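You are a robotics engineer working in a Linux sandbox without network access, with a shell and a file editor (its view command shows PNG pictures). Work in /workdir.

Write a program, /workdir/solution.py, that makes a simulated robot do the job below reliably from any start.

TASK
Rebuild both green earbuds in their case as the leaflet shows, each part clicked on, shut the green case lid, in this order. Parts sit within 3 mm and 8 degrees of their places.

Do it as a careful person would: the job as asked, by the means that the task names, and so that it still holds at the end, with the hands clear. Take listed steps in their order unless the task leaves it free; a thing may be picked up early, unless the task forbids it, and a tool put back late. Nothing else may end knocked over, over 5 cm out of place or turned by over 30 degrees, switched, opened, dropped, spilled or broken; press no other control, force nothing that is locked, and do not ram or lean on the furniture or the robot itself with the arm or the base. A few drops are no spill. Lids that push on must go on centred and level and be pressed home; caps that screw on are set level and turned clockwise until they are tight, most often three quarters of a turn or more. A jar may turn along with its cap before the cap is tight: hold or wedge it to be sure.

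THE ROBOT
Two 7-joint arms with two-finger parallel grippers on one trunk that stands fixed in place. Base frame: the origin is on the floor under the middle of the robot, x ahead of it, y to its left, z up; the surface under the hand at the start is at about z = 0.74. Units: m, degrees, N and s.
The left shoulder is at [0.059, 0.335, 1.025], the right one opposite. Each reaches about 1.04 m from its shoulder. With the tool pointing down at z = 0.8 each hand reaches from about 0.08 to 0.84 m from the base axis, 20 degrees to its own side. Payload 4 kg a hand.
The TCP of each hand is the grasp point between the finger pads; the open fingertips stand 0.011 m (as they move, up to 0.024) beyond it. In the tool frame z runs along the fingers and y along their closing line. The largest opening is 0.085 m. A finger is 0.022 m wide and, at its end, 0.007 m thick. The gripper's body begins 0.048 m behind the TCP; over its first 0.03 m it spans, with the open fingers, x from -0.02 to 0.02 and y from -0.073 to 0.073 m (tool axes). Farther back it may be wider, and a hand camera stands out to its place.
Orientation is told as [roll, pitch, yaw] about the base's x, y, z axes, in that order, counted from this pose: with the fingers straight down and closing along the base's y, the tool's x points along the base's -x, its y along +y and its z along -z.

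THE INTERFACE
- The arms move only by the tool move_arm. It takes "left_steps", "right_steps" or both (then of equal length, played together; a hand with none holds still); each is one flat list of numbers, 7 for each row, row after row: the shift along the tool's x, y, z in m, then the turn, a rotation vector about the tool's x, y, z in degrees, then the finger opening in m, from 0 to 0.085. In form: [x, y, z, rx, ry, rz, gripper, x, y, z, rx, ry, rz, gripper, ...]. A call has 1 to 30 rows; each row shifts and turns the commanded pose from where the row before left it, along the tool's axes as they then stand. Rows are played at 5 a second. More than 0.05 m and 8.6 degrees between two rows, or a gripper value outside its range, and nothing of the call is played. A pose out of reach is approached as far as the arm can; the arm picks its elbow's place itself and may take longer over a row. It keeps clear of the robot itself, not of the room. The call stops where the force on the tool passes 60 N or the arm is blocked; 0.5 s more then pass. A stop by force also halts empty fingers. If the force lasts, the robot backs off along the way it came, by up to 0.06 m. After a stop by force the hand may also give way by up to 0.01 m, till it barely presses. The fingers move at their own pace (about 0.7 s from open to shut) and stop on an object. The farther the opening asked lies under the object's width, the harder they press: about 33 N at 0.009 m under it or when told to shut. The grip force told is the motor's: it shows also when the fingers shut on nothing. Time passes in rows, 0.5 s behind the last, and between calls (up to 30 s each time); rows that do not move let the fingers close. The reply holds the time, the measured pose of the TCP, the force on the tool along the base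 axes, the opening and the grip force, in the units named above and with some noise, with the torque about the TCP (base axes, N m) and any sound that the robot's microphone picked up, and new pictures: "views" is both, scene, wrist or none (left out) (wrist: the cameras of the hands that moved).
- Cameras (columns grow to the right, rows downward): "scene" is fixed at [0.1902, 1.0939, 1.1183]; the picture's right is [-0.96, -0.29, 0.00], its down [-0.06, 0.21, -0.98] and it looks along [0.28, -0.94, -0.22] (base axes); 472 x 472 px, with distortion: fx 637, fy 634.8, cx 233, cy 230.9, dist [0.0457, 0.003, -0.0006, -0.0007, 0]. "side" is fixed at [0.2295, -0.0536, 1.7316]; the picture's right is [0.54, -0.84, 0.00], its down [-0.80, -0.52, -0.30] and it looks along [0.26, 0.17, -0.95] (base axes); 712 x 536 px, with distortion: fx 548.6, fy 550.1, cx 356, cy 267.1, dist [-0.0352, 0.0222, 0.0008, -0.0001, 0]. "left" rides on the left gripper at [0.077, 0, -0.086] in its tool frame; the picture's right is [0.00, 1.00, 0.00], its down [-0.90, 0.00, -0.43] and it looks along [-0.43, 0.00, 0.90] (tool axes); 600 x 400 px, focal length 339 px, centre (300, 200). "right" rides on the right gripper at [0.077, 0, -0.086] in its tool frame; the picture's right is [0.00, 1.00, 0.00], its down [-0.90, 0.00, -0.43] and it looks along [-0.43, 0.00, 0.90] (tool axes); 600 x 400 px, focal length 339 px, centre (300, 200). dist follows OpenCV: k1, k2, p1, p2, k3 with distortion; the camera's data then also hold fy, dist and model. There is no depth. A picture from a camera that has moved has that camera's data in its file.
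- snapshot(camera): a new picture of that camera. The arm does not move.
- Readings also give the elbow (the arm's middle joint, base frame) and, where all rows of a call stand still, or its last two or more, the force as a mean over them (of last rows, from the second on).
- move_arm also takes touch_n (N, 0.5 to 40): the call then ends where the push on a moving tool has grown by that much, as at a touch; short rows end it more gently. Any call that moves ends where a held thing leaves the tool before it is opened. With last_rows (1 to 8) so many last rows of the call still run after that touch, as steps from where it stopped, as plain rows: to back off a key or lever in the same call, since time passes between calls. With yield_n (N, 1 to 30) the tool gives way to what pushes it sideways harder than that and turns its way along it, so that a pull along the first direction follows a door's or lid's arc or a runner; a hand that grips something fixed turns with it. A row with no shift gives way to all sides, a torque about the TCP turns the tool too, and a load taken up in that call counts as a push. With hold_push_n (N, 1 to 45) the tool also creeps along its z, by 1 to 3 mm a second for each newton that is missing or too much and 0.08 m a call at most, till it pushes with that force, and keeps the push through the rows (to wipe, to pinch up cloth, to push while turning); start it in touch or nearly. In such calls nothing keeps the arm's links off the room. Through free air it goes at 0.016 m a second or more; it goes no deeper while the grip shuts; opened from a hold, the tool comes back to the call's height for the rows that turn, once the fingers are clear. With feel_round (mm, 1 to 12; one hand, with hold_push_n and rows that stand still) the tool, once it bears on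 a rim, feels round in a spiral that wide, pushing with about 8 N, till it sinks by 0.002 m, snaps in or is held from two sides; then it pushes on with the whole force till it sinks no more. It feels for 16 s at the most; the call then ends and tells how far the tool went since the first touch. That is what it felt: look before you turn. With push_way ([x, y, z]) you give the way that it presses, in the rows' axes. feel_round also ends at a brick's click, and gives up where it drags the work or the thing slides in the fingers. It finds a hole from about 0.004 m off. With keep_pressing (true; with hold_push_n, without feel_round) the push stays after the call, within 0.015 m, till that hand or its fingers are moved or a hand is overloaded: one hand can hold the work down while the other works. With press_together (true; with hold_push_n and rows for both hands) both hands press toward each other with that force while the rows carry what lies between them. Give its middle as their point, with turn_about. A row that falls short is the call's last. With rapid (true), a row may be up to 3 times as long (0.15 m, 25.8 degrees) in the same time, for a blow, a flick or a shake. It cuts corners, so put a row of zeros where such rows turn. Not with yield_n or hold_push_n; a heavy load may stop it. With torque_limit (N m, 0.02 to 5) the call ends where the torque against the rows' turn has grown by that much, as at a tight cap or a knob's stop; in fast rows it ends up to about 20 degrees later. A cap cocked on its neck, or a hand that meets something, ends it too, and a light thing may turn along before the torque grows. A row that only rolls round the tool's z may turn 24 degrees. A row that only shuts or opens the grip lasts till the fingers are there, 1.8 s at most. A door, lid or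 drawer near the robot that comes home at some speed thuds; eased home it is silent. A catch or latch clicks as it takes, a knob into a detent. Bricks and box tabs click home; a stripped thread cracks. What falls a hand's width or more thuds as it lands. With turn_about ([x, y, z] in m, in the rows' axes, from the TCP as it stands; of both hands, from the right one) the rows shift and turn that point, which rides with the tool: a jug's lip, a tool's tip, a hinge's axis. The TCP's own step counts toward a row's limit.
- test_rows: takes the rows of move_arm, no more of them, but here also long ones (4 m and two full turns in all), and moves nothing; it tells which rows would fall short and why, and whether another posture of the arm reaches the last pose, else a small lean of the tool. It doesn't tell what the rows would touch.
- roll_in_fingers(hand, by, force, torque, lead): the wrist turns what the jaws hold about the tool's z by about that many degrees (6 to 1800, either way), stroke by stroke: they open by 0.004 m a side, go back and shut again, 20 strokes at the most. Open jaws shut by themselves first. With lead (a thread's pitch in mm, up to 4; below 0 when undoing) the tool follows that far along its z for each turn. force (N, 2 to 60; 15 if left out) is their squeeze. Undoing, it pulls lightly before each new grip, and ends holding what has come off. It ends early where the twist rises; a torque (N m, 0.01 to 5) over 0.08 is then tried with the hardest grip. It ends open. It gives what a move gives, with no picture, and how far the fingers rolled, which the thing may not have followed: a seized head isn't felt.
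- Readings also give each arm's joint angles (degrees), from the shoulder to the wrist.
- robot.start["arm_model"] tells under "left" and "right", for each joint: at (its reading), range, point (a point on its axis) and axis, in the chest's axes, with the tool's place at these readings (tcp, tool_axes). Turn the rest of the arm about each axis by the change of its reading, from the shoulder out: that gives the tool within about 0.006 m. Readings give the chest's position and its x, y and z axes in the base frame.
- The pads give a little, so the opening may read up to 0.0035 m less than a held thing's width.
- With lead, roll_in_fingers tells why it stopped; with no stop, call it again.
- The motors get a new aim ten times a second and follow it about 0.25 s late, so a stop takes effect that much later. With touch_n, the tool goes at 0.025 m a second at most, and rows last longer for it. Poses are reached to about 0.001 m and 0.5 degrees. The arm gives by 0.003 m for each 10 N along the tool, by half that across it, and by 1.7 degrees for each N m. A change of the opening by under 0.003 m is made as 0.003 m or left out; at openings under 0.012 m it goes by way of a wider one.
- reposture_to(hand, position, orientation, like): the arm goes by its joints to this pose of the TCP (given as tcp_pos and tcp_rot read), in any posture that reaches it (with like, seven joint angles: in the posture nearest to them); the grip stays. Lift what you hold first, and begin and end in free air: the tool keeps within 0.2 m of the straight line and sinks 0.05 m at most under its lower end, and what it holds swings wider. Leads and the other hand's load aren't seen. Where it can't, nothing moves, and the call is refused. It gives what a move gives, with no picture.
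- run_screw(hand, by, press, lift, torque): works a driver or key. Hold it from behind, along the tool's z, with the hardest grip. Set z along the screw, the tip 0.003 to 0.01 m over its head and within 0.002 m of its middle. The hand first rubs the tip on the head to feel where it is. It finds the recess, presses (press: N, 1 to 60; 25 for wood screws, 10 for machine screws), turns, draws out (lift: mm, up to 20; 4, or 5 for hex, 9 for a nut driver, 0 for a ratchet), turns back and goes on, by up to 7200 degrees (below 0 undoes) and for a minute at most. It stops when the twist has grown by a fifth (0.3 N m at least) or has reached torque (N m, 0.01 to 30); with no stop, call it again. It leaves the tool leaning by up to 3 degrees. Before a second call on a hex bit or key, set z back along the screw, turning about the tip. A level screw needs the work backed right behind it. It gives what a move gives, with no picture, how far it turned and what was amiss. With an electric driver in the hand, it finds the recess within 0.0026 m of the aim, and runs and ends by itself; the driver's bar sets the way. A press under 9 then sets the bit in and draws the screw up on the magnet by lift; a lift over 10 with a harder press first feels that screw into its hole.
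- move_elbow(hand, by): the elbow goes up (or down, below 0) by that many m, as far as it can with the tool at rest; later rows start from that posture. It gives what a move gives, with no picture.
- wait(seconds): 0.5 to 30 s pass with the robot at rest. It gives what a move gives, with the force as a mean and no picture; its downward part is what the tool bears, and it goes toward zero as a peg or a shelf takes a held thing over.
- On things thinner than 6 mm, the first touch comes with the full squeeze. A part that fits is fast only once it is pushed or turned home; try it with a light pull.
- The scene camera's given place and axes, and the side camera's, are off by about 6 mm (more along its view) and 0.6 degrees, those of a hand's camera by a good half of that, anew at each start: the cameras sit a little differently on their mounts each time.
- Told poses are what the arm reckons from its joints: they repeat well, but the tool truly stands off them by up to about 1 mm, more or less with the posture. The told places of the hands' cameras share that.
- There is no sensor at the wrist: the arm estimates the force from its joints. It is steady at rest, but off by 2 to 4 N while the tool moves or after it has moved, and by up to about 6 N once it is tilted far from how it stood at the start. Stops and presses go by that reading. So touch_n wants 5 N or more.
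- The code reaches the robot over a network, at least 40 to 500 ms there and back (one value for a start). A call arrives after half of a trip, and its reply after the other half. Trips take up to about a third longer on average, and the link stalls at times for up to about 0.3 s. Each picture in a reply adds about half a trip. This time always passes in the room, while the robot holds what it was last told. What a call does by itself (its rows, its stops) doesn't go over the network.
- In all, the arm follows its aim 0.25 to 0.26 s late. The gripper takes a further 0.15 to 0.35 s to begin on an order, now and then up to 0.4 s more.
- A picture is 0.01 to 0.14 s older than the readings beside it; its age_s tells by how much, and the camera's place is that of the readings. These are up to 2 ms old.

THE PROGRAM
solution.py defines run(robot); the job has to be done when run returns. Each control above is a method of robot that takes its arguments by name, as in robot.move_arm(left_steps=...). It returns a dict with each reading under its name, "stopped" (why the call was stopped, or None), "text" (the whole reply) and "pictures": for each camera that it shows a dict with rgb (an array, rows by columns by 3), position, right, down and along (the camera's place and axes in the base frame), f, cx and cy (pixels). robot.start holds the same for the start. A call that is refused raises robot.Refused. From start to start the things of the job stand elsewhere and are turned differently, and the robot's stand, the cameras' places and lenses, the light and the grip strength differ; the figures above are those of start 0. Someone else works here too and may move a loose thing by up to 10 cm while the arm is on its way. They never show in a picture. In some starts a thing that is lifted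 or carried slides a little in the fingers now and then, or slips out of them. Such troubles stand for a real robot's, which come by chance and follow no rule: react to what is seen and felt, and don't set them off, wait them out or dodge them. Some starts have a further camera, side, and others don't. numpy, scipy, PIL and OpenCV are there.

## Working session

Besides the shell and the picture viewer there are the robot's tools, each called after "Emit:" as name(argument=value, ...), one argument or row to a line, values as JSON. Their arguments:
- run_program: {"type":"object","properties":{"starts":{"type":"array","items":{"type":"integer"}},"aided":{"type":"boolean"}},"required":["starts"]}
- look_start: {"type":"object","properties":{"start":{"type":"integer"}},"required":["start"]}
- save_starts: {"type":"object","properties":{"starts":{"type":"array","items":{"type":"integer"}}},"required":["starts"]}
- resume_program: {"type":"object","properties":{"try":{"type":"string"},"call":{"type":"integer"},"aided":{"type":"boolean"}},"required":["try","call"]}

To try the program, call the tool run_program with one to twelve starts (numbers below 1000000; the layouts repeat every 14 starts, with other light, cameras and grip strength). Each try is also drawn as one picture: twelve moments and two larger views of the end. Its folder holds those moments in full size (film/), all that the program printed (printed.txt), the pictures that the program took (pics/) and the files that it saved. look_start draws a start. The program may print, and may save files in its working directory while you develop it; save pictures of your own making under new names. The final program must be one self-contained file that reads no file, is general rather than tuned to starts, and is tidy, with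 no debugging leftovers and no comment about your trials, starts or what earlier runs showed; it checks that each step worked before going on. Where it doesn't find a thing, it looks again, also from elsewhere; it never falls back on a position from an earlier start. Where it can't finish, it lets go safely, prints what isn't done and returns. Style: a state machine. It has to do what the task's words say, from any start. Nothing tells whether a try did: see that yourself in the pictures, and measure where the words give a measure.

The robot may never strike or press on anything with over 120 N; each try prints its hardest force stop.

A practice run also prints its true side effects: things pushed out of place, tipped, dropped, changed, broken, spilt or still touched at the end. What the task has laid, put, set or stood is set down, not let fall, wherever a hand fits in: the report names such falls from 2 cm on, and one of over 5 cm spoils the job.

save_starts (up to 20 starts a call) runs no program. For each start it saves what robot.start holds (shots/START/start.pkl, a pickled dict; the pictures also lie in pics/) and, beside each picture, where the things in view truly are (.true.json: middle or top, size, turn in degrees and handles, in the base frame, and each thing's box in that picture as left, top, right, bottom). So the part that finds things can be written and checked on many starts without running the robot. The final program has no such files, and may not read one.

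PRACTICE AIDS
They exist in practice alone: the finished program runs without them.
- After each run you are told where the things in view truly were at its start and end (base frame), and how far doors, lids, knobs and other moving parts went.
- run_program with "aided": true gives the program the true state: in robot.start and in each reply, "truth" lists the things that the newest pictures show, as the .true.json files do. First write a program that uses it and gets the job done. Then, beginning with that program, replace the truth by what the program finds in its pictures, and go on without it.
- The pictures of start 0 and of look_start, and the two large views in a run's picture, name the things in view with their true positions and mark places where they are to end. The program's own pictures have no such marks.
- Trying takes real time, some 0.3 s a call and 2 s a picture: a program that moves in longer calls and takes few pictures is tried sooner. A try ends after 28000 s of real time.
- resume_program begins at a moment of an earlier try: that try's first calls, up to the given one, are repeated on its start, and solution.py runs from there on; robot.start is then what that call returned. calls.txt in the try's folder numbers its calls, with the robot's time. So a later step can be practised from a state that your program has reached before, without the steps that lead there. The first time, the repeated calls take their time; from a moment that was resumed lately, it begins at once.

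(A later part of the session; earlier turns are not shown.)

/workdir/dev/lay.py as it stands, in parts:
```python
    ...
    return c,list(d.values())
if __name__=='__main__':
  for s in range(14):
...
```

Emit:
run_program(
  starts=[49,50,51,52,53,54,55],
  aided=true,
)

```text
start 49: the program ran to its end; ended at 262 s after 146 calls; force stops 0; side effects: none; picture: runs/022_start49/film.png
truly, at the start (base frame, m): earbud body middle [0.406, 0.129, 0.742], turned -31.0 degrees; earbud body middle [0.528, 0.232, 0.747], turned -3.0 degrees; stick battery middle [0.59, 0.146, 0.746], turned -96.0 degrees; stem board middle [0.531, 0.139, 0.746], turned -79.0 degrees; stem lid middle [0.604, 0.201, 0.747], turned -67.0 degrees; earbud speaker middle [0.483, 0.125, 0.747], turned -28.0 degrees; earbud dome middle [0.387, 0.231, 0.747], turned -104.0 degrees; soft ear tip middle [0.476, 0.074, 0.748], turned 67.0 degrees; stick battery middle [0.603, -0.036, 0.746], turned -107.0 degrees; stem board middle [0.596, 0.007, 0.745], turned -114.0 degrees; stem lid middle [0.577, -0.047, 0.747], turned -92.0 degrees; earbud speaker middle [0.504, 0.034, 0.747], turned 44.0 degrees; earbud dome middle [0.568, -0.186, 0.747], turned 149.0 degrees; soft ear tip middle [0.42, 0.033, 0.744], turned 147.0 degrees; green case lid middle [0.611, 0.08, 0.777], turned to 106.0 degrees (shut 0.0, open 106.0); green earbud case middle [0.558, 0.08, 0.748], turned -90.0 degrees
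truly, at the end (base frame, m): earbud body middle [0.406, 0.129, 0.742], turned -31.0 degrees; earbud body middle [0.528, 0.232, 0.747], turned -3.0 degrees; stick battery middle [0.59, 0.146, 0.746], turned -96.0 degrees; stem board middle [0.531, 0.139, 0.746], turned -79.0 degrees; stem lid middle [0.604, 0.201, 0.747], turned -67.0 degrees; earbud speaker middle [0.483, 0.125, 0.747], turned -28.0 degrees; earbud dome middle [0.387, 0.231, 0.747], turned -104.0 degrees; soft ear tip middle [0.476, 0.074, 0.748], turned 67.0 degrees; stick battery middle [0.603, -0.036, 0.746], turned -107.0 degrees; stem board middle [0.596, 0.007, 0.745], turned -114.0 degrees; stem lid middle [0.577, -0.047, 0.747], turned -92.0 degrees; earbud speaker middle [0.504, 0.034, 0.747], turned 44.0 degrees; earbud dome middle [0.568, -0.186, 0.747], turned 149.0 degrees; soft ear tip middle [0.42, 0.033, 0.744], turned 147.0 degrees; green case lid middle [0.611, 0.08, 0.777], turned to 106.0 degrees (shut 0.0, open 106.0); orange lead middle [0.42, -0.412, 0.742]
truly, parts that move: green case lid turns from 0 (shut) to 106 (open) degrees: 106 at the start, 106 to 106 on the way, 106 at the end
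short: [('left', array([648.,  70., 822.,   0.,   0.]), array([649.,  96., 830.,   0.,   0.]), 'the left arm fell short'), ('left', array([539.,  18., 769.,   0.,   0.]), array([539.,  47., 830.,  -0.,   0.]), 'the left arm fell short'), ('left', array([654.,  83., 822.,   0.,   0.]), array([633.,  84., 830.,   0.,   0.]), 'the left arm fell short'), ('left', array([672., -69., 834.,   0., -10.]), array([632.,  84., 830.,   0.,  -0.]), 'the left arm fell short'), ('left', array([546.,   7., 822.,   0.,   0.]), array([626.,  80., 830.,   1.,  -0.]), 'the left arm fell short'), ('left', array([562., -42., 822.,   0.,   0.]), array([562.,  53., 829.,  -0.,   0.]), 'the left arm fell short'), ('left', array([488.,  34., 769.,   0.,   0.]), array([487.,  36., 790.,  -0.,  -0.]), 'the left arm fell short'), ('left', array([483., -23., 769.,   0.,   0.]), array([484.,  36., 830.,   0.,   0.]), 'the left arm fell short'), ('left', array([404.,  33., 769.,   0.,   0.]), array([434.,  35., 831.,   1.,  -0.]), 'the left arm fell short')]

start 50: the program ran to its end; ended at 223 s after 155 calls; force stops 0; side effects: none; picture: runs/022_start50/film.png
truly, at the start (base frame, m): earbud body middle [0.483, -0.179, 0.746], turned -30.0 degrees; earbud body middle [0.375, 0.013, 0.742], turned -54.0 degrees; stick battery middle [0.491, -0.081, 0.746], turned -69.0 degrees; stem board middle [0.519, -0.061, 0.745], turned -81.0 degrees; stem lid middle [0.554, -0.038, 0.748], turned -69.0 degrees; earbud speaker middle [0.36, 0.101, 0.743], turned 106.0 degrees; earbud dome middle [0.652, -0.198, 0.747], turned -170.0 degrees; soft ear tip middle [0.602, -0.028, 0.748], turned 118.0 degrees; stick battery middle [0.602, -0.226, 0.746], turned -57.0 degrees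; stem board middle [0.537, -0.196, 0.747], turned -80.0 degrees; stem lid middle [0.587, -0.273, 0.747], turned -81.0 degrees; earbud speaker middle [0.404, -0.344, 0.743], turned 94.0 degrees; earbud dome middle [0.595, 0.034, 0.751], turned 25.0 degrees; soft ear tip middle [0.492, 0.005, 0.748], turned 27.0 degrees; green case lid middle [0.611, -0.12, 0.777], turned to 106.0 degrees (shut 0.0, open 106.0); purple wide plug middle [0.531, -0.468, 0.744], turned -90.0 degrees
truly, at the end (base frame, m): earbud body middle [0.483, -0.179, 0.746], turned -30.0 degrees; earbud body middle [0.375, 0.013, 0.742], turned -54.0 degrees; stick battery middle [0.491, -0.081, 0.746], turned -69.0 degrees; stem board middle [0.519, -0.061, 0.745], turned -81.0 degrees; stem lid middle [0.554, -0.038, 0.748], turned -69.0 degrees; earbud speaker middle [0.36, 0.101, 0.743], turned 106.0 degrees; earbud dome middle [0.652, -0.198, 0.747], turned -170.0 degrees; soft ear tip middle [0.602, -0.028, 0.748], turned 118.0 degrees; stick battery middle [0.602, -0.226, 0.746], turned -57.0 degrees; stem board middle [0.537, -0.196, 0.747], turned -80.0 degrees; stem lid middle [0.587, -0.273, 0.747], turned -81.0 degrees; earbud speaker middle [0.404, -0.344, 0.743], turned 94.0 degrees; earbud dome middle [0.595, 0.034, 0.751], turned 25.0 degrees; soft ear tip middle [0.492, 0.005, 0.748], turned 27.0 degrees; green case lid middle [0.611, -0.12, 0.777], turned to 106.0 degrees (shut 0.0, open 106.0); purple lead middle [0.42, -0.494, 0.742]
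truly, parts that move: green case lid turns from 0 (shut) to 106 (open) degrees: 106 at the start, 106 to 106 on the way, 106 at the end
short: []

start 51: the program ran to its end; ended at 239 s after 155 calls; force stops 0; side effects: none; picture: runs/022_start51/film.png
truly, at the start (base frame, m): earbud body middle [0.388, -0.018, 0.742], turned -6.0 degrees; earbud body middle [0.617, 0.182, 0.746], turned -27.0 degrees; stick battery middle [0.534, 0.149, 0.749], turned -105.0 degrees; stem board middle [0.479, 0.072, 0.745], turned -113.0 degrees; stem lid middle [0.491, 0.132, 0.747], turned -90.0 degrees; earbud speaker middle [0.586, 0.137, 0.747], turned -1.0 degrees; earbud dome middle [0.456, 0.118, 0.751], turned 41.0 degrees; soft ear tip middle [0.585, 0.309, 0.744], turned -72.0 degrees; stick battery middle [0.48, -0.038, 0.747], turned -89.0 degrees; stem board middle [0.55, 0.007, 0.747], turned -103.0 degrees; stem lid middle [0.496, 0.011, 0.747], turned -88.0 degrees; earbud speaker middle [0.403, 0.145, 0.743], turned -54.0 degrees; earbud dome middle [0.556, -0.149, 0.747], turned -108.0 degrees; soft ear tip middle [0.603, -0.059, 0.748], turned -163.0 degrees; green case lid middle [0.611, 0.08, 0.777], turned to 106.0 degrees (shut 0.0, open 106.0); purple lead middle [0.42, -0.294, 0.742]
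truly, at the end (base frame, m): earbud body middle [0.388, -0.018, 0.742], turned -6.0 degrees; earbud body middle [0.617, 0.182, 0.746], turned -27.0 degrees; stick battery middle [0.534, 0.149, 0.749], turned -105.0 degrees; stem board middle [0.479, 0.072, 0.745], turned -113.0 degrees; stem lid middle [0.491, 0.132, 0.747], turned -90.0 degrees; earbud speaker middle [0.586, 0.137, 0.747], turned -1.0 degrees; earbud dome middle [0.456, 0.118, 0.751], turned 41.0 degrees; soft ear tip middle [0.585, 0.309, 0.744], turned -72.0 degrees; stick battery middle [0.48, -0.038, 0.747], turned -89.0 degrees; stem board middle [0.55, 0.007, 0.747], turned -103.0 degrees; stem lid middle [0.496, 0.011, 0.747], turned -88.0 degrees; earbud speaker middle [0.403, 0.145, 0.743], turned -54.0 degrees; earbud dome middle [0.556, -0.149, 0.747], turned -108.0 degrees; soft ear tip middle [0.603, -0.059, 0.748], turned -163.0 degrees; green case lid middle [0.611, 0.08, 0.777], turned to 106.0 degrees (shut 0.0, open 106.0); orange lead middle [0.42, -0.412, 0.742]
truly, parts that move: green case lid turns from 0 (shut) to 106 (open) degrees: 106 at the start, 106 to 106 on the way, 106 at the end
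short: []

start 52: the program ran to its end; ended at 247 s after 155 calls; force stops 0; side effects: none; picture: runs/022_start52/film.png
truly, at the start (base frame, m): earbud body middle [0.525, 0.133, 0.745], turned 107.0 degrees; earbud body middle [0.458, -0.024, 0.742], turned 177.0 degrees; stick battery middle [0.54, -0.014, 0.746], turned -94.0 degrees; stem board middle [0.549, 0.06, 0.745], turned -101.0 degrees; stem lid middle [0.603, 0.036, 0.747], turned -73.0 degrees; earbud speaker middle [0.475, -0.132, 0.743], turned -125.0 degrees; earbud dome middle [0.587, 0.086, 0.751], turned -66.0 degrees; soft ear tip middle [0.62, 0.151, 0.744], turned 133.0 degrees; stick battery middle [0.641, -0.177, 0.746], turned -95.0 degrees; stem board middle [0.586, -0.151, 0.747], turned -107.0 degrees; stem lid middle [0.606, -0.219, 0.747], turned -85.0 degrees; earbud speaker middle [0.562, -0.277, 0.743], turned 132.0 degrees; earbud dome middle [0.538, -0.165, 0.751], turned -137.0 degrees; soft ear tip middle [0.413, -0.159, 0.744], turned -97.0 degrees; green case lid middle [0.661, -0.07, 0.777], turned to 106.0 degrees (shut 0.0, open 106.0); purple wide plug middle [0.58, -0.418, 0.744], turned -90.0 degrees
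truly, at the end (base frame, m): earbud body middle [0.525, 0.133, 0.745], turned 107.0 degrees; earbud body middle [0.458, -0.024, 0.742], turned 177.0 degrees; stick battery middle [0.54, -0.014, 0.746], turned -94.0 degrees; stem board middle [0.549, 0.06, 0.745], turned -101.0 degrees; stem lid middle [0.603, 0.036, 0.747], turned -73.0 degrees; earbud speaker middle [0.475, -0.132, 0.743], turned -125.0 degrees; earbud dome middle [0.587, 0.086, 0.751], turned -66.0 degrees; soft ear tip middle [0.62, 0.151, 0.744], turned 133.0 degrees; stick battery middle [0.641, -0.177, 0.746], turned -95.0 degrees; stem board middle [0.586, -0.151, 0.747], turned -107.0 degrees; stem lid middle [0.533, -0.227, 0.747], turned -109.0 degrees; earbud speaker middle [0.562, -0.277, 0.743], turned 132.0 degrees; earbud dome middle [0.538, -0.165, 0.751], turned -137.0 degrees; soft ear tip middle [0.413, -0.159, 0.744], turned -97.0 degrees; green case lid middle [0.661, -0.07, 0.777], turned to 106.0 degrees (shut 0.0, open 106.0); purple lead middle [0.47, -0.444, 0.742]
truly, parts that move: green case lid turns from 0 (shut) to 106 (open) degrees: 106 at the start, 106 to 106 on the way, 106 at the end
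short: []

start 53: the program ran to its end; ended at 249 s after 155 calls; force stops 0; side effects: none; picture: runs/022_start53/film.png
truly, at the start (base frame, m): earbud body middle [0.445, 0.135, 0.745], turned -36.0 degrees; earbud body middle [0.666, -0.088, 0.742], turned -85.0 degrees; stick battery middle [0.597, 0.094, 0.746], turned -54.0 degrees; stem board middle [0.522, 0.059, 0.745], turned -94.0 degrees; stem lid middle [0.57, 0.044, 0.749], turned -95.0 degrees; earbud speaker middle [0.483, -0.097, 0.747], turned -98.0 degrees; earbud dome middle [0.448, -0.149, 0.749], turned 17.0 degrees; soft ear tip middle [0.463, 0.22, 0.744], turned 115.0 degrees; stick battery middle [0.521, -0.082, 0.746], turned -91.0 degrees; stem board middle [0.528, -0.148, 0.749], turned -81.0 degrees; stem lid middle [0.572, -0.124, 0.747], turned -69.0 degrees; earbud speaker middle [0.666, -0.197, 0.743], turned 35.0 degrees; earbud dome middle [0.378, -0.172, 0.747], turned -53.0 degrees; soft ear tip middle [0.485, 0.072, 0.748], turned -163.0 degrees; green case lid middle [0.611, -0.02, 0.777], turned to 106.0 degrees (shut 0.0, open 106.0); purple wide plug middle [0.531, -0.368, 0.744], turned -90.0 degrees
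truly, at the end (base frame, m): earbud body middle [0.445, 0.135, 0.745], turned -36.0 degrees; earbud body middle [0.666, -0.088, 0.742], turned -85.0 degrees; stick battery middle [0.597, 0.094, 0.746], turned -54.0 degrees; stem board middle [0.522, 0.059, 0.745], turned -94.0 degrees; stem lid middle [0.57, 0.044, 0.749], turned -95.0 degrees; earbud speaker middle [0.483, -0.097, 0.747], turned -98.0 degrees; earbud dome middle [0.448, -0.149, 0.749], turned 17.0 degrees; soft ear tip middle [0.463, 0.22, 0.744], turned 115.0 degrees; stick battery middle [0.521, -0.082, 0.746], turned -91.0 degrees; stem board middle [0.528, -0.148, 0.749], turned -81.0 degrees; stem lid middle [0.572, -0.124, 0.747], turned -69.0 degrees; earbud speaker middle [0.666, -0.197, 0.743], turned 35.0 degrees; earbud dome middle [0.378, -0.172, 0.747], turned -53.0 degrees; soft ear tip middle [0.485, 0.072, 0.748], turned -163.0 degrees; green case lid middle [0.611, -0.02, 0.777], turned to 106.0 degrees (shut 0.0, open 106.0); purple lead middle [0.42, -0.394, 0.742]
truly, parts that move: green case lid turns from 0 (shut) to 106 (open) degrees: 106 at the start, 106 to 106 on the way, 106 at the end
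short: []

start 54: the program ran to its end; ended at 251 s after 155 calls; force stops 0; side effects: none; picture: runs/022_start54/film.png
truly, at the start (base frame, m): earbud body middle [0.621, -0.124, 0.746], turned -54.0 degrees; earbud body middle [0.653, 0.215, 0.742], turned -178.0 degrees; stick battery middle [0.522, 0.041, 0.746], turned -65.0 degrees; stem board middle [0.485, 0.006, 0.745], turned -115.0 degrees; stem lid middle [0.577, 0.106, 0.747], turned -65.0 degrees; earbud speaker middle [0.657, 0.082, 0.743], turned 101.0 degrees; earbud dome middle [0.504, -0.09, 0.751], turned -19.0 degrees; soft ear tip middle [0.484, -0.151, 0.748], turned 130.0 degrees; stick battery middle [0.549, -0.092, 0.748], turned -117.0 degrees; stem board middle [0.576, -0.102, 0.746], turned -89.0 degrees; stem lid middle [0.584, -0.18, 0.747], turned -90.0 degrees; earbud speaker middle [0.374, -0.024, 0.743], turned 80.0 degrees; earbud dome middle [0.622, 0.133, 0.751], turned -169.0 degrees; soft ear tip middle [0.656, -0.253, 0.744], turned -7.0 degrees; green case lid middle [0.611, -0.02, 0.777], turned to 106.0 degrees (shut 0.0, open 106.0); green earbud case middle [0.558, -0.02, 0.748], turned -90.0 degrees
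truly, at the end (base frame, m): earbud body middle [0.621, -0.124, 0.746], turned -54.0 degrees; earbud body middle [0.653, 0.215, 0.742], turned -178.0 degrees; stick battery middle [0.522, 0.041, 0.746], turned -65.0 degrees; stem board middle [0.485, 0.006, 0.745], turned -115.0 degrees; stem lid middle [0.577, 0.106, 0.747], turned -65.0 degrees; earbud speaker middle [0.657, 0.082, 0.743], turned 101.0 degrees; earbud dome middle [0.504, -0.09, 0.751], turned -19.0 degrees; soft ear tip middle [0.484, -0.151, 0.748], turned 130.0 degrees; stick battery middle [0.549, -0.092, 0.748], turned -117.0 degrees; stem board middle [0.576, -0.102, 0.746], turned -89.0 degrees; stem lid middle [0.584, -0.18, 0.747], turned -90.0 degrees; earbud speaker middle [0.374, -0.024, 0.743], turned 80.0 degrees; earbud dome middle [0.622, 0.133, 0.751], turned -169.0 degrees; soft ear tip middle [0.656, -0.253, 0.744], turned -7.0 degrees; green case lid middle [0.611, -0.02, 0.777], turned to 106.0 degrees (shut 0.0, open 106.0); purple lead middle [0.42, -0.394, 0.742]
truly, parts that move: green case lid turns from 0 (shut) to 106 (open) degrees: 106 at the start, 106 to 106 on the way, 106 at the end
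short: []

start 55: the program ran to its end; ended at 235 s after 161 calls; force stops 0; side effects: none; picture: runs/022_start55/film.png
truly, at the start (base frame, m): earbud body middle [0.676, -0.035, 0.746], turned 134.0 degrees; earbud body middle [0.439, -0.122, 0.742], turned 116.0 degrees; stick battery middle [0.536, -0.033, 0.746], turned -75.0 degrees; stem board middle [0.611, -0.007, 0.748], turned -93.0 degrees; stem lid middle [0.624, 0.054, 0.747], turned -120.0 degrees; earbud speaker middle [0.567, 0.084, 0.747], turned 113.0 degrees; earbud dome middle [0.666, 0.153, 0.747], turned 172.0 degrees; soft ear tip middle [0.504, 0.151, 0.744], turned 115.0 degrees; stick battery middle [0.539, -0.233, 0.746], turned -89.0 degrees; stem board middle [0.566, -0.176, 0.749], turned -67.0 degrees; stem lid middle [0.619, -0.208, 0.747], turned -58.0 degrees; earbud speaker middle [0.746, -0.115, 0.743], turned 102.0 degrees; earbud dome middle [0.537, 0.018, 0.751], turned -5.0 degrees; soft ear tip middle [0.556, -0.115, 0.748], turned -102.0 degrees; green case lid middle [0.661, -0.07, 0.777], turned to 106.0 degrees (shut 0.0, open 106.0); purple lead middle [0.47, -0.444, 0.742]
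truly, at the end (base frame, m): earbud body middle [0.676, -0.035, 0.746], turned 134.0 degrees; earbud body middle [0.439, -0.122, 0.742], turned 116.0 degrees; stick battery middle [0.536, -0.033, 0.746], turned -75.0 degrees; stem board middle [0.579, 0.052, 0.745], turned -82.0 degrees; stem lid middle [0.624, 0.054, 0.747], turned -120.0 degrees; earbud speaker middle [0.567, 0.084, 0.747], turned 113.0 degrees; earbud dome middle [0.666, 0.153, 0.747], turned 172.0 degrees; soft ear tip middle [0.504, 0.151, 0.744], turned 115.0 degrees; stick battery middle [0.539, -0.233, 0.746], turned -89.0 degrees; stem board middle [0.566, -0.176, 0.749], turned -67.0 degrees; stem lid middle [0.619, -0.208, 0.747], turned -58.0 degrees; earbud speaker middle [0.746, -0.115, 0.743], turned 102.0 degrees; earbud dome middle [0.537, 0.018, 0.751], turned -5.0 degrees; soft ear tip middle [0.556, -0.115, 0.748], turned -102.0 degrees; green case lid middle [0.661, -0.07, 0.777], turned to 106.0 degrees (shut 0.0, open 106.0); purple lead middle [0.47, -0.444, 0.742]
truly, parts that move: green case lid turns from 0 (shut) to 106 (open) degrees: 106 at the start, 106 to 106 on the way, 106 at the end
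short: []
```

```bash
cd /workdir && cat > dev/data.py <<'EOF'
import pickle, glob, cv2, numpy as np
def load(start):
    d=glob.glob(f'/workdir/runs/02[12]_start{start}')[0]; L=pickle.load(open(d+'/log.pkl','rb'))
    files=[f for f in sorted(glob.glob(d+'/pics/*.png')) if not f.split('/')[-1].startswith('000')]
    shots=[e for e in L['log'] if e['tag']!='short']; assert len(files)==len(shots),(len(files),len(shots))
    for e,f in zip(shots,files): e['file']=f; e['pic']['rgb']=cv2.imread(f)[...,::-1].copy()
    for s in L['start']: L['start'][s]['rgb']=cv2.imread(f'{d}/pics/000_{s}.png')[...,::-1].copy()
    L['shots']=shots; L['start_reply']['pictures']=L['start']; L['dir']=d
    return L
STARTS=list(range(42,56))
EOF
python3 -c "
import sys; sys.path.insert(0,'dev')
from data import *
L=load(49)
for e in L['log']:
    if e['tag']=='short': print('SHORT',e['goal'].round(),e['got'].round()); continue
    r=e['reply']; print(e['tag'],e['side'],r['time'],np.round(r['left_tcp_pos'],3),r['left_joint angles'],np.round(r['right_tcp_pos'],3))
" | sed -n '1,45p' | cut -c1-200
```

```text
over left 7.3 [0.495 0.12  0.984] [163.5, -50.9, 95.5, 85.3, 50.6, 88.7, 113.6] [ 0.35 -0.45  1.  ]
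finger left 13.5 [0.468 0.161 0.84 ] [158.2, -58.8, 103.2, 105.8, 61.9, 70.8, 104.5] [ 0.35 -0.45  1.  ]
finger left 17.7 [0.468 0.161 0.84 ] [158.2, -58.8, 103.2, 105.8, 61.9, 70.8, 104.5] [ 0.35 -0.45  1.  ]
finger left 21.9 [0.468 0.161 0.84 ] [158.2, -58.8, 103.2, 105.8, 61.9, 70.8, 104.5] [ 0.35 -0.45  1.  ]
survey left 25.0 [0.365 0.19  0.913] [146.8, -47.1, 87.9, 119.5, 50.3, 71.8, 99.3] [ 0.35 -0.45  1.  ]
survey left 28.1 [0.495 0.19  0.913] [152.9, -55.2, 96.4, 97.8, 55.9, 80.3, 114.7] [ 0.35 -0.45  1.  ]
survey left 31.2 [0.625 0.191 0.914] [162.6, -63.2, 101.6, 69.1, 61.2, 89.5, 131.2] [ 0.35 -0.45  1.  ]
case left 35.7 [0.625 0.081 0.859] [175.2, -76.5, 89.9, 63.3, 77.5, 95.7, 120.7] [ 0.35 -0.45  1.  ]
case left 38.4 [0.569 0.092 0.859] [170.9, -74.9, 89.1, 77.8, 75.6, 94.6, 110.5] [ 0.35 -0.45  1.  ]
hover left 45.7 [0.547 0.093 0.807] [169.1, -79.1, 91.0, 85.8, 79.0, 90.0, 105.1] [ 0.35 -0.45  1.  ]
over right 59.6 [0.351 0.449 1.   ] [102.2, -58.9, 61.0, 112.6, 49.7, 100.7, 132.9] [0.495 0.04  0.983]
finger right 65.9 [0.351 0.45  1.   ] [102.1, -58.9, 60.9, 112.6, 49.7, 100.7, 133.0] [0.468 0.    0.841]
finger right 70.2 [0.351 0.45  1.   ] [102.1, -58.9, 60.9, 112.6, 49.7, 100.7, 133.0] [0.468 0.    0.841]
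finger right 74.3 [0.351 0.45  1.   ] [102.1, -58.9, 60.9, 112.6, 49.7, 100.7, 133.0] [0.468 0.    0.841]
survey right 77.4 [0.351 0.45  1.   ] [102.1, -58.9, 60.9, 112.6, 49.7, 100.7, 133.0] [ 0.365 -0.031  0.913]
survey right 80.5 [0.351 0.45  1.   ] [102.1, -58.9, 60.9, 112.6, 49.7, 100.7, 133.0] [ 0.494 -0.031  0.913]
survey right 83.7 [0.351 0.45  1.   ] [102.1, -58.9, 60.9, 112.6, 49.7, 100.7, 133.0] [ 0.624 -0.031  0.913]
survey right 87.9 [0.351 0.45  1.   ] [102.1, -58.9, 60.9, 112.6, 49.7, 100.7, 133.0] [ 0.365 -0.25   0.912]
survey right 91.0 [0.351 0.45  1.   ] [102.1, -58.9, 60.9, 112.6, 49.7, 100.7, 133.0] [ 0.495 -0.251  0.913]
survey right 94.1 [0.351 0.45  1.   ] [102.1, -58.9, 60.9, 112.6, 49.7, 100.7, 133.0] [ 0.624 -0.251  0.914]
case right 98.1 [0.351 0.45  1.   ] [102.1, -58.9, 61.0, 112.6, 49.7, 100.7, 133.0] [0.624 0.079 0.859]
case right 100.8 [0.351 0.45  1.   ] [102.1, -58.9, 60.9, 112.6, 49.7, 100.7, 133.0] [0.569 0.092 0.858]
hover right 108.2 [0.351 0.45  1.   ] [102.1, -58.9, 61.0, 112.6, 49.7, 100.7, 133.0] [0.547 0.094 0.806]
look left 121.5 [0.468 0.184 0.793] [154.9, -68.3, 100.7, 109.3, 71.9, 73.3, 100.5] [ 0.351 -0.45   0.999]
look left 125.2 [0.468 0.074 0.793] [171.1, -69.0, 103.1, 99.9, 70.9, 74.3, 94.4] [ 0.351 -0.45   0.999]
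look left 128.9 [0.389 0.129 0.794] [164.0, -64.9, 100.8, 118.7, 72.0, 69.6, 82.7] [ 0.351 -0.45   0.999]
look left 134.3 [0.591 0.287 0.792] [147.2, -74.3, 99.9, 88.3, 73.6, 80.9, 126.9] [ 0.351 -0.45   0.999]
look left 138.1 [0.585 0.157 0.847] [162.6, -69.7, 98.3, 81.5, 68.6, 85.0, 118.5] [ 0.351 -0.45   0.999]
look left 141.6 [0.511 0.232 0.794] [149.3, -71.0, 99.1, 103.7, 73.1, 77.5, 110.6] [ 0.351 -0.45   0.999]
look left 145.5 [0.653 0.203 0.793] [162.0, -76.6, 101.4, 69.8, 73.4, 84.2, 130.2] [ 0.351 -0.45   0.999]
SHORT [648.  70. 822.   0.   0.] [649.  96. 830.   0.   0.]
look left 150.9 [0.541 0.146 0.847] [161.6, -74.0, 89.4, 90.3, 74.0, 90.5, 108.1] [ 0.351 -0.45   0.999]
look left 154.0 [0.589 0.216 0.846] [155.4, -75.1, 89.6, 84.3, 75.3, 91.8, 120.3] [ 0.351 -0.45   0.999]
look left 157.6 [0.589 0.063 0.847] [175.3, -75.7, 91.8, 71.0, 75.9, 92.9, 113.3] [ 0.351 -0.45   0.999]
look left 161.1 [0.514 0.139 0.794] [162.0, -76.4, 94.4, 97.4, 77.2, 84.3, 102.0] [ 0.351 -0.45   0.999]
look left 165.0 [0.662 0.278 0.845] [154.7, -76.4, 91.9, 68.0, 76.5, 93.2, 136.9] [ 0.351 -0.45   0.999]
look left 168.5 [0.662 0.125 0.847] [172.7, -76.4, 94.3, 58.0, 75.9, 93.6, 129.5] [ 0.351 -0.45   0.999]
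look left 172.0 [0.554 0.201 0.846] [155.0, -73.5, 89.7, 91.1, 73.6, 90.0, 114.0] [ 0.351 -0.45   0.999]
look left 175.1 [0.546 0.181 0.794] [157.2, -77.4, 93.9, 94.1, 77.7, 85.3, 109.3] [ 0.351 -0.45   0.999]
look left 178.8 [0.546 0.07  0.793] [172.3, -77.6, 95.9, 84.1, 77.1, 85.6, 104.8] [ 0.351 -0.45   0.999]
look left 182.6 [0.467 0.125 0.794] [163.0, -75.4, 93.8, 105.1, 76.8, 82.8, 93.3] [ 0.351 -0.45   0.999]
look left 186.5 [0.449 0.288 0.792] [138.4, -77.2, 89.1, 117.9, 78.4, 84.8, 104.2] [ 0.351 -0.45   0.999]
look left 190.2 [0.45  0.175 0.794] [155.5, -75.1, 92.3, 112.4, 77.1, 82.2, 93.4] [ 0.351 -0.45   0.999]
look left 193.9 [0.371 0.231 0.793] [147.2, -73.6, 89.1, 129.6, 76.6, 80.6, 83.9] [ 0.351 -0.45   0.999]
look left 198.2 [0.539 0.13  0.794] [163.5, -77.3, 94.5, 91.8, 77.4, 84.9, 105.9] [ 0.351 -0.45   0.999]
```

View /workdir/runs/022_start49/film.png

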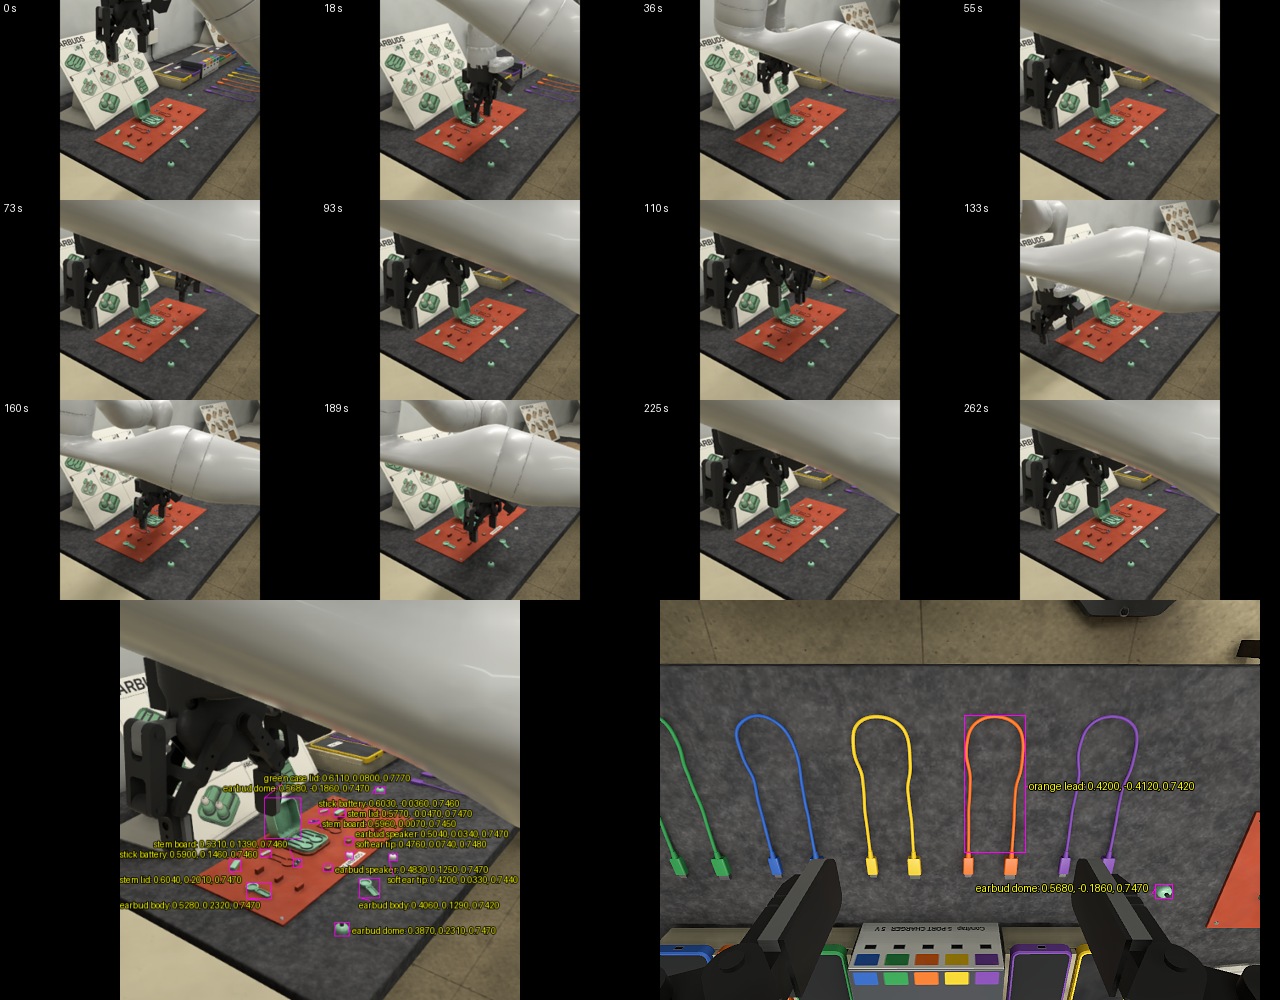

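```bash
cd /workdir && python3 -c "
import sys; sys.path.insert(0,'dev')
from data import *
import pickle
for s in STARTS:
    d=glob.glob(f'runs/02[12]_start{s}')[0]; L=pickle.load(open(d+'/log.pkl','rb')); r=L['start_reply']
    print(s,np.round(r['left_joint angles']).astype(int),np.round(r['right_joint angles']).astype(int),np.round(r['left_tcp_pos'],2),np.round(r['right_tcp_pos'],2),r['left_tcp_rot'],r['chest position'],list(L['start']))
for s in range(14):
    r=pickle.load(open(f'shots/{s}/start.pkl','rb')); print(s,np.round(r['left_joint angles']).astype(int),np.round(r['right_joint angles']).astype(int))
for side in ('left','right'):
  m=r['arm_model'][side]; print(side)
  print(m)
"
```

```text
42 [ -5  19 -22  86   7  77 163] [ -9  32 -48  77  23  81 142] [0.48 0.25 1.04] [ 0.52 -0.17  1.03] [0.0, 0.0, 0.1] [0.0, -0.0001, 1.0249] ['scene', 'right', 'left', 'side']
43 [  6  18 -30  82   9  82 144] [-48  36 -88  90  36  89 139] [0.44 0.14 1.07] [ 0.45 -0.31  1.06] [-0.1, 0.0, 0.2] [-0.0001, -0.0001, 1.0247] ['scene', 'right', 'left', 'side']
44 [-12  34 -50  84  27  75 140] [-20  29 -57  80  24  84 144] [0.51 0.18 0.99] [ 0.5  -0.22  1.05] [0.0, 0.0, 0.0] [0.0001, 0.0, 1.0247] ['scene', 'right', 'left', 'side']
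45 [  7  21 -31  85  11  77 141] [-38  33 -79  85  33  88 140] [0.44 0.12 1.04] [ 0.47 -0.27  1.06] [0.0, 0.0, 0.0] [-0.0, 0.0, 1.0246] ['scene', 'right', 'left', 'side']
46 [-22  24 -51  80  18  84 152] [ -2  31 -40  73  20  82 143] [0.48 0.25 1.07] [ 0.52 -0.15  1.04] [0.0, -0.1, 0.1] [0.0001, 0.0001, 1.0247] ['scene', 'right', 'left', 'side']
47 [ -9  22 -30  88  11  74 158] [ -2  31 -38  77  19  78 145] [0.49 0.24 1.02] [ 0.52 -0.16  1.02] [0.0, 0.0, 0.0] [-0.0, 0.0003, 1.0249] ['scene', 'right', 'left', 'side']
48 [  4  18 -31  83   9  81 145] [-33  33 -74  82  32  88 140] [0.44 0.14 1.07] [ 0.48 -0.25  1.06] [-0.1, 0.0, 0.0] [-0.0001, -0.0, 1.0247] ['scene', 'right', 'left', 'side']
49 [132 -46  80  94  45  95 128] [ 16  21 -22  76   8  84 142] [0.46 0.3  1.04] [ 0.45 -0.1   1.08] [0.0, 0.0, 0.1] [0.0001, 0.0002, 1.0248] ['scene', 'right', 'left', 'side']
50 [ 10  35 -30  72  17  76 141] [-35  39 -63  84  35  78 150] [0.53 0.1  0.99] [ 0.53 -0.33  0.98] [0.0, -0.1, 0.0] [0.0001, 0.0001, 1.0248] ['scene', 'right', 'left', 'side']
51 [ -3  15 -35  85   9  83 148] [  1  18 -36  82  10  84 144] [0.43 0.17 1.08] [ 0.44 -0.15  1.08] [0.0, -0.1, 0.0] [-0.0001, -0.0, 1.0248] ['scene', 'right', 'left', 'side']
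52 [-10  26 -35  89  16  70 152] [-24  27 -53  90  23  74 148] [0.5  0.22 0.99] [ 0.48 -0.25  1.01] [0.0, 0.0, 0.0] [-0.0001, -0.0001, 1.0246] ['scene', 'right', 'left', 'side']
53 [ -8  30 -44  77  20  81 145] [-31  30 -70  81  28  88 143] [0.51 0.18 1.04] [ 0.48 -0.25  1.07] [0.0, 0.0, 0.0] [-0.0, -0.0, 1.0247] ['scene', 'right', 'left', 'side']
54 [  7  19 -29  81   9  83 144] [ -6  18 -43  87  13  79 143] [0.44 0.13 1.08] [ 0.43 -0.16  1.06] [0.0, 0.0, 0.0] [0.0001, -0.0, 1.0248] ['scene', 'right', 'left', 'side']
55 [ -4  33 -39  82  21  72 143] [-26  27 -54  92  23  73 149] [0.52 0.17 0.98] [ 0.48 -0.26  1.  ] [0.0, 0.0, 0.0] [-0.0001, -0.0, 1.0246] ['scene', 'right', 'left', 'side']
0 [-10  30 -43  84  21  74 145] [-12  30 -47  81  22  78 144]
1 [ -4  32 -41  78  21  78 143] [-46  37 -87  90  37  88 138]
2 [-12  32 -46  86  24  73 142] [ -7  19 -44  87  13  80 142]
3 [ 13  21 -25  77   9  84 142] [-22  33 -62  82  29  82 140]
4 [-20  30 -54  84  24  78 144] [ -6  33 -44  81  23  75 141]
5 [-11  26 -40  85  17  74 150] [-14  28 -49  77  21  84 146]
6 [ -5  16 -38  86  10  81 147] [-22  33 -62  82  29  83 140]
7 [-40  48 -80  85  48  86 140] [ -7  19 -44  88  14  78 142]
8 [ 21  28 -20  84  10  70 137] [-38  32 -77  83  31  89 143]
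9 [-32  49 -76  79  47  87 139] [ -8  18 -44  88  13  79 143]
10 [ -6  33 -42  82  22  73 142] [-25  33 -64  85  30  81 140]
11 [ -2  19 -39  81  12  84 143] [-27  31 -64  84  28  83 143]
12 [ -1  32 -36  80  19  74 144] [-23  31 -63  78  27  87 142]
13 [ -2  30 -35  80  18  75 146] [-23  18 -60  88  16  83 143]
left
{'at': [-1.81, 30.53, -35.24, 80.39, 17.7, 74.62, 145.62], 'range': [[-175.0, 175.0], [-126.0, 126.0], [-175.0, 175.0], [2.0, 145.0], [-175.0, 175.0], [-117.0, 117.0], [-175.0, 175.0]], 'point': [[0.06, 0.33, -0.1284], [0.0598, 0.3354, 0.0], [0.1664, 0.3451, 0.1812], [0.2702, 0.3432, 0.3643], [0.4332, 0.2245, 0.3109], [0.5174, 0.1667, 0.2828], [0.5173, 0.1666, 0.1154]], 'axis': [[0.0, 0.0, -1.0], [-0.0315, 0.9995, 0.0], [0.5077, 0.016, 0.8614], [0.4711, 0.832, -0.2931], [0.796, -0.5441, -0.2652], [0.5643, 0.8256, 0.0001], [0.0001, 0.0001, -1.0]], 'slides': [False, False, False, False, False, False, False], 'tcp': [0.5173, 0.1666, -0.0267], 'tool_axes': [[-1.0, -0.0003, -0.0001], [-0.0003, 1.0, 0.0001], [0.0001, 0.0001, -1.0]]}
right
{'at': [-23.14, 18.26, -59.94, 87.74, 15.87, 82.99, 142.57], 'range': [[-175.0, 175.0], [-126.0, 126.0], [-175.0, 175.0], [2.0, 145.0], [-175.0, 175.0], [-117.0, 117.0], [-175.0, 175.0]], 'point': [[0.06, -0.33, -0.1284], [0.0579, -0.3349, 0.0], [0.116, -0.3667, 0.1998], [0.1731, -0.3876, 0.4013], [0.3338, -0.2568, 0.3781], [0.4172, -0.1927, 0.3655], [0.4174, -0.1923, 0.198]], 'axis': [[0.0, 0.0, 1.0], [0.3929, 0.9196, 0.0], [-0.2882, 0.1231, -0.9496], [-0.559, 0.7836, 0.2712], [-0.7882, -0.6037, 0.1195], [-0.608, 0.7939, -0.0002], [-0.0022, -0.0014, 1.0]], 'slides': [False, False, False, False, False, False, False], 'tcp': [0.4178, -0.1921, 0.056], 'tool_axes': [[-1.0, -0.0003, -0.0022], [-0.0003, 1.0, 0.0014], [0.0022, 0.0014,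 -1.0]]}
```

```bash
cd /workdir && cat > dev/t1.py <<'EOF'
import sys; sys.path.insert(0,'dev')
from data import *
rows=[]
for s in STARTS:
    L=load(s)
    for side in('left','right'):
        e=[e for e in L['shots'] if e['tag']=='over' and e['side']==side][0]; p=e['pic']; im=p['rgb']
        A=np.array([p['right'],p['down'],p['along']]); 
        def at(q,r=3):
            c=A@((L['c0']+q)/1000-p['position']); u,v=int(299.5+339.2*c[0]/c[2]),int(199.5+339.2*c[1]/c[2]); return np.median(im[max(v-r,0):v+r+1,u-r:u+r+1].reshape(-1,3),0).astype(int), im[max(v-r,0):v+r+1,u-r:u+r+1,1].std().round(1)
        print(s,side[0],'mat',*at([-60,165,4]),*at([55,-60,4]),'bench',*at([-130,100,0],8),'case',at([0,0,9],2)[0],'leaf',np.percentile(im[330:,220:380].reshape(-1,3),80,axis=0).astype(int))
        if side=='left': rows.append(cv2.cvtColor(im,cv2.COLOR_RGB2BGR))
rows.append(rows[0]*0); cv2.imwrite('v/a.png',cv2.resize(np.vstack([np.hstack(rows[i:i+5]) for i in (0,5,10)]),None,fx=0.62,fy=0.62,interpolation=cv2.INTER_AREA))
EOF
python3 dev/t1.py
```

```text
42 l mat [198  82  54] 1.3 [191  75  47] 1.4 bench [85 74 66] 5.1 case [174 208 156] leaf [255 228 191]
42 r mat [152  71  49] 1.7 [152  69  47] 1.5 bench [65 66 63] 3.9 case [134 184 147] leaf [203 202 181]
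43 l mat [179  88  71] 0.7 [169  78  59] 2.1 bench [76 79 83] 5.8 case [158 225 197] leaf [240 243 238]
43 r mat [167  83  66] 0.9 [159  75  56] 1.1 bench [70 74 77] 5.0 case [145 208 180] leaf [205 209 203]
44 l mat [148  71  52] 1.2 [166  78  55] 1.5 bench [63 65 66] 5.7 case [146 204 172] leaf [205 211 201]
44 r mat [161  76  54] 1.3 [188  87  61] 1.2 bench [70 72 71] 6.8 case [158 220 181] leaf [239 243 228]
45 l mat [142  68  55] 1.7 [130  61  48] 9.6 bench [59 63 68] 5.4 case [123 182 163] leaf [196 205 205]
45 r mat [139  64  49] 1.1 [147  69  54] 63.4 bench [61 63 66] 5.4 case [136 194 170] leaf [215 218 211]
46 l mat [183  85  61] 1.5 [181  80  54] 1.5 bench [76 74 71] 6.4 case [163 217 174] leaf [236 232 211]
46 r mat [183  85  60] 2.9 [190  84  58] 2.6 bench [83 81 78] 4.7 case [159 206 169] leaf [234 230 212]
47 l mat [174  75  50] 2.1 [169  67  41] 2.5 bench [73 67 60] 5.3 case [157 195 147] leaf [235 212 178]
47 r mat [185  84  58] 2.6 [187  81  55] 2.9 bench [82 79 74] 5.2 case [163 210 167] leaf [247 236 208]
48 l mat [179  85  64] 2.2 [170  76  53] 2.2 bench [75 75 74] 6.0 case [161 222 183] leaf [242 239 219]
48 r mat [158  75  56] 1.3 [152  68  48] 1.4 bench [66 67 67] 5.4 case [138 193 159] leaf [204 203 189]
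49 l mat [158  68  46] 2.3 [189  81  54] 2.4 bench [67 63 59] 4.8 case [149 189 147] leaf [230 217 189]
49 r mat [161  72  52] 2.2 [187  82  59] 2.5 bench [72 71 70] 6.1 case [162 218 179] leaf [245 238 221]
50 l mat [177  84  64] 1.7 [195  92  70] 2.9 bench [76 79 82] 5.1 case [165 230 198] leaf [254 255 250]
50 r mat [161  73  55] 2.6 [173  78  57] 2.1 bench [71 71 73] 6.3 case [151 211 180] leaf [227 225 217]
51 l mat [191  87  62] 1.5 [185  79  52] 1.9 bench [80 76 72] 6.6 case [159 207 163] leaf [242 230 203]
51 r mat [168  77  55] 2.5 [154  66  45] 3.2 bench [70 67 63] 5.1 case [143 189 150] leaf [211 201 178]
52 l mat [159  72  54] 2.3 [161  69  49] 2.6 bench [68 67 67] 6.0 case [147 196 164] leaf [217 209 195]
52 r mat [186  88  68] 1.5 [198  92  68] 1.7 bench [81 82 84] 6.0 case [163 223 191] leaf [255 253 243]
53 l mat [170  84  63] 1.5 [166  77  55] 2.0 bench [67 69 70] 5.7 case [139 195 165] leaf [228 233 223]
53 r mat [168  81  61] 1.1 [166  76  54] 1.6 bench [71 71 71] 5.7 case [151 202 174] leaf [222 223 213]
54 l mat [186  85  63] 1.7 [206  93  67] 2.2 bench [76 75 75] 6.3 case [179 240 201] leaf [255 255 243]
54 r mat [185  81  56] 1.2 [207  90  64] 1.8 bench [79 74 71] 4.6 case [181 228 188] leaf [255 247 224]
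55 l mat [164  74  55] 1.5 [167  73  53] 2.1 bench [68 68 68] 4.9 case [150 203 168] leaf [222 215 199]
55 r mat [162  73  55] 2.5 [165  73  51] 2.5 bench [66 65 65] 5.6 case [149 201 166] leaf [227 218 203]
```

View /workdir/v/a.png

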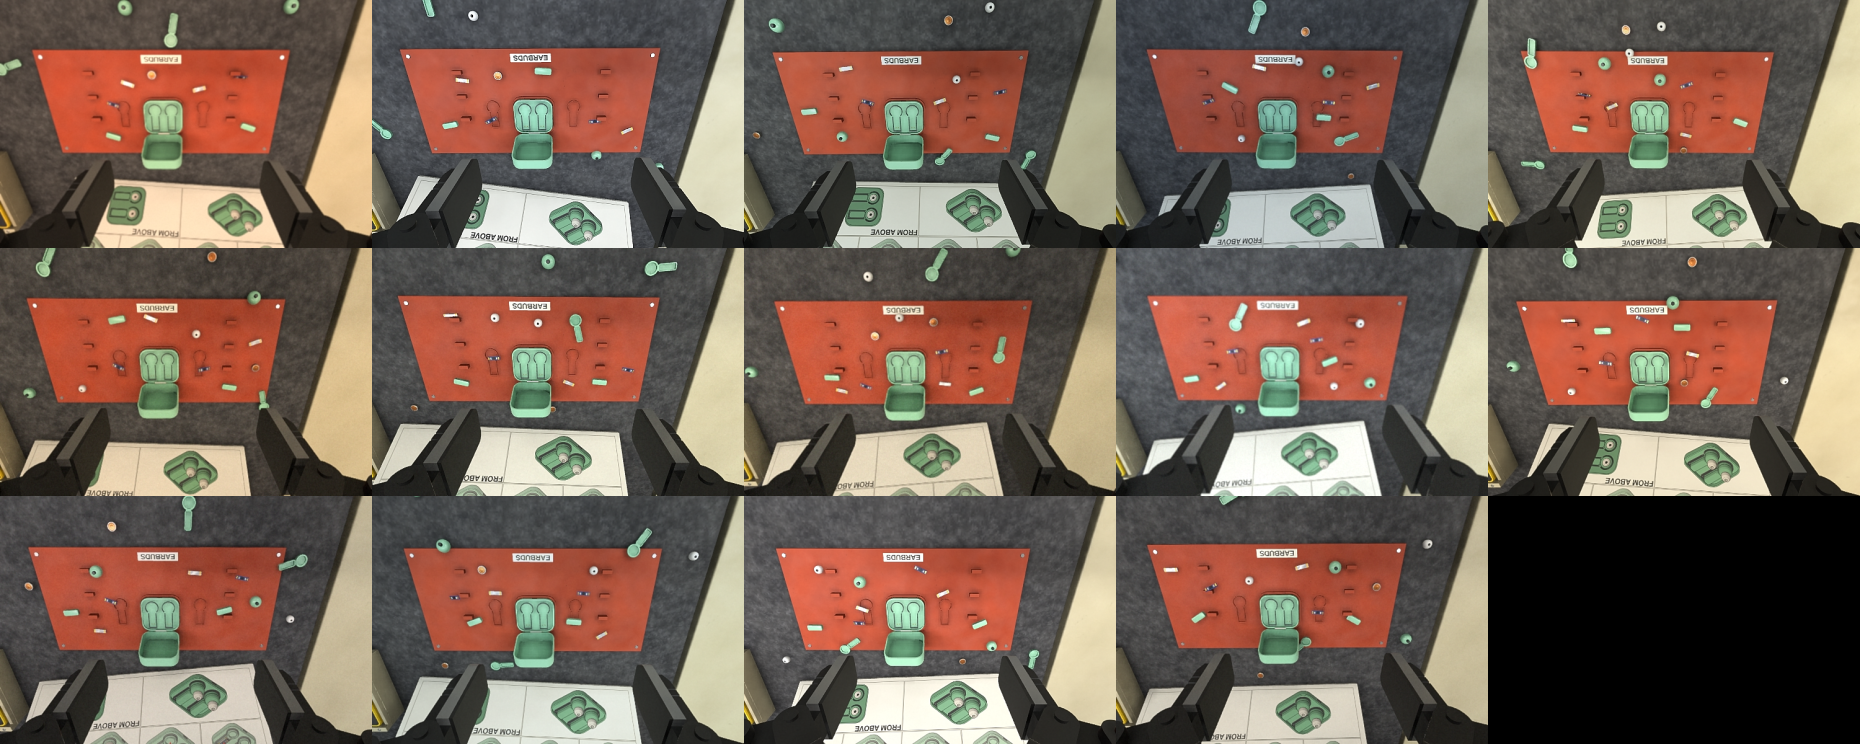

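```bash
cd /workdir && cat > dev/t2.py <<'EOF'
import sys; sys.path.insert(0,'dev')
from data import *
def crops(pred,out,cols=12,half=36,k=2.2):
    ims=[]
    for s in STARTS:
        L=load(s)
        for e in L['shots']:
            if e['tag']!='look' or not pred(s,e['part']): continue
            p=e['pic']; A=np.array([p['right'],p['down'],p['along']]); c=A@(np.array(e['part']['centre'])-p['position']); u,v=299.5+339.2*c[0]/c[2],199.5+339.2*c[1]/c[2]
            kk=k*c[2]/0.13; n=int(2*half*k); M=np.array([[kk,0,n/2-kk*u],[0,kk,n/2-kk*v]]); im=cv2.warpAffine(p['rgb'],M,(n,n),flags=cv2.INTER_CUBIC)[...,::-1].copy()
            cv2.putText(im,f"{s} T{e['part']['tilt']}",(2,11),0,0.4,(0,255,255),1); ims.append(im)
    while len(ims)%cols: ims.append(ims[0]*0)
    cv2.imwrite(out,np.vstack([np.hstack(ims[i:i+cols]) for i in range(0,len(ims),cols)]))
if __name__=='__main__':
    crops(lambda s,t:(t['tilt']>16) or (s in(49,) and 'batt' in t['name']) or (s in (45,49,46) and 'tip' in t['name']) or (s in(45,55) and 'speaker' in t['name']),'v/a.png')
EOF
python3 dev/t2.py
```

```text
(no output)
```

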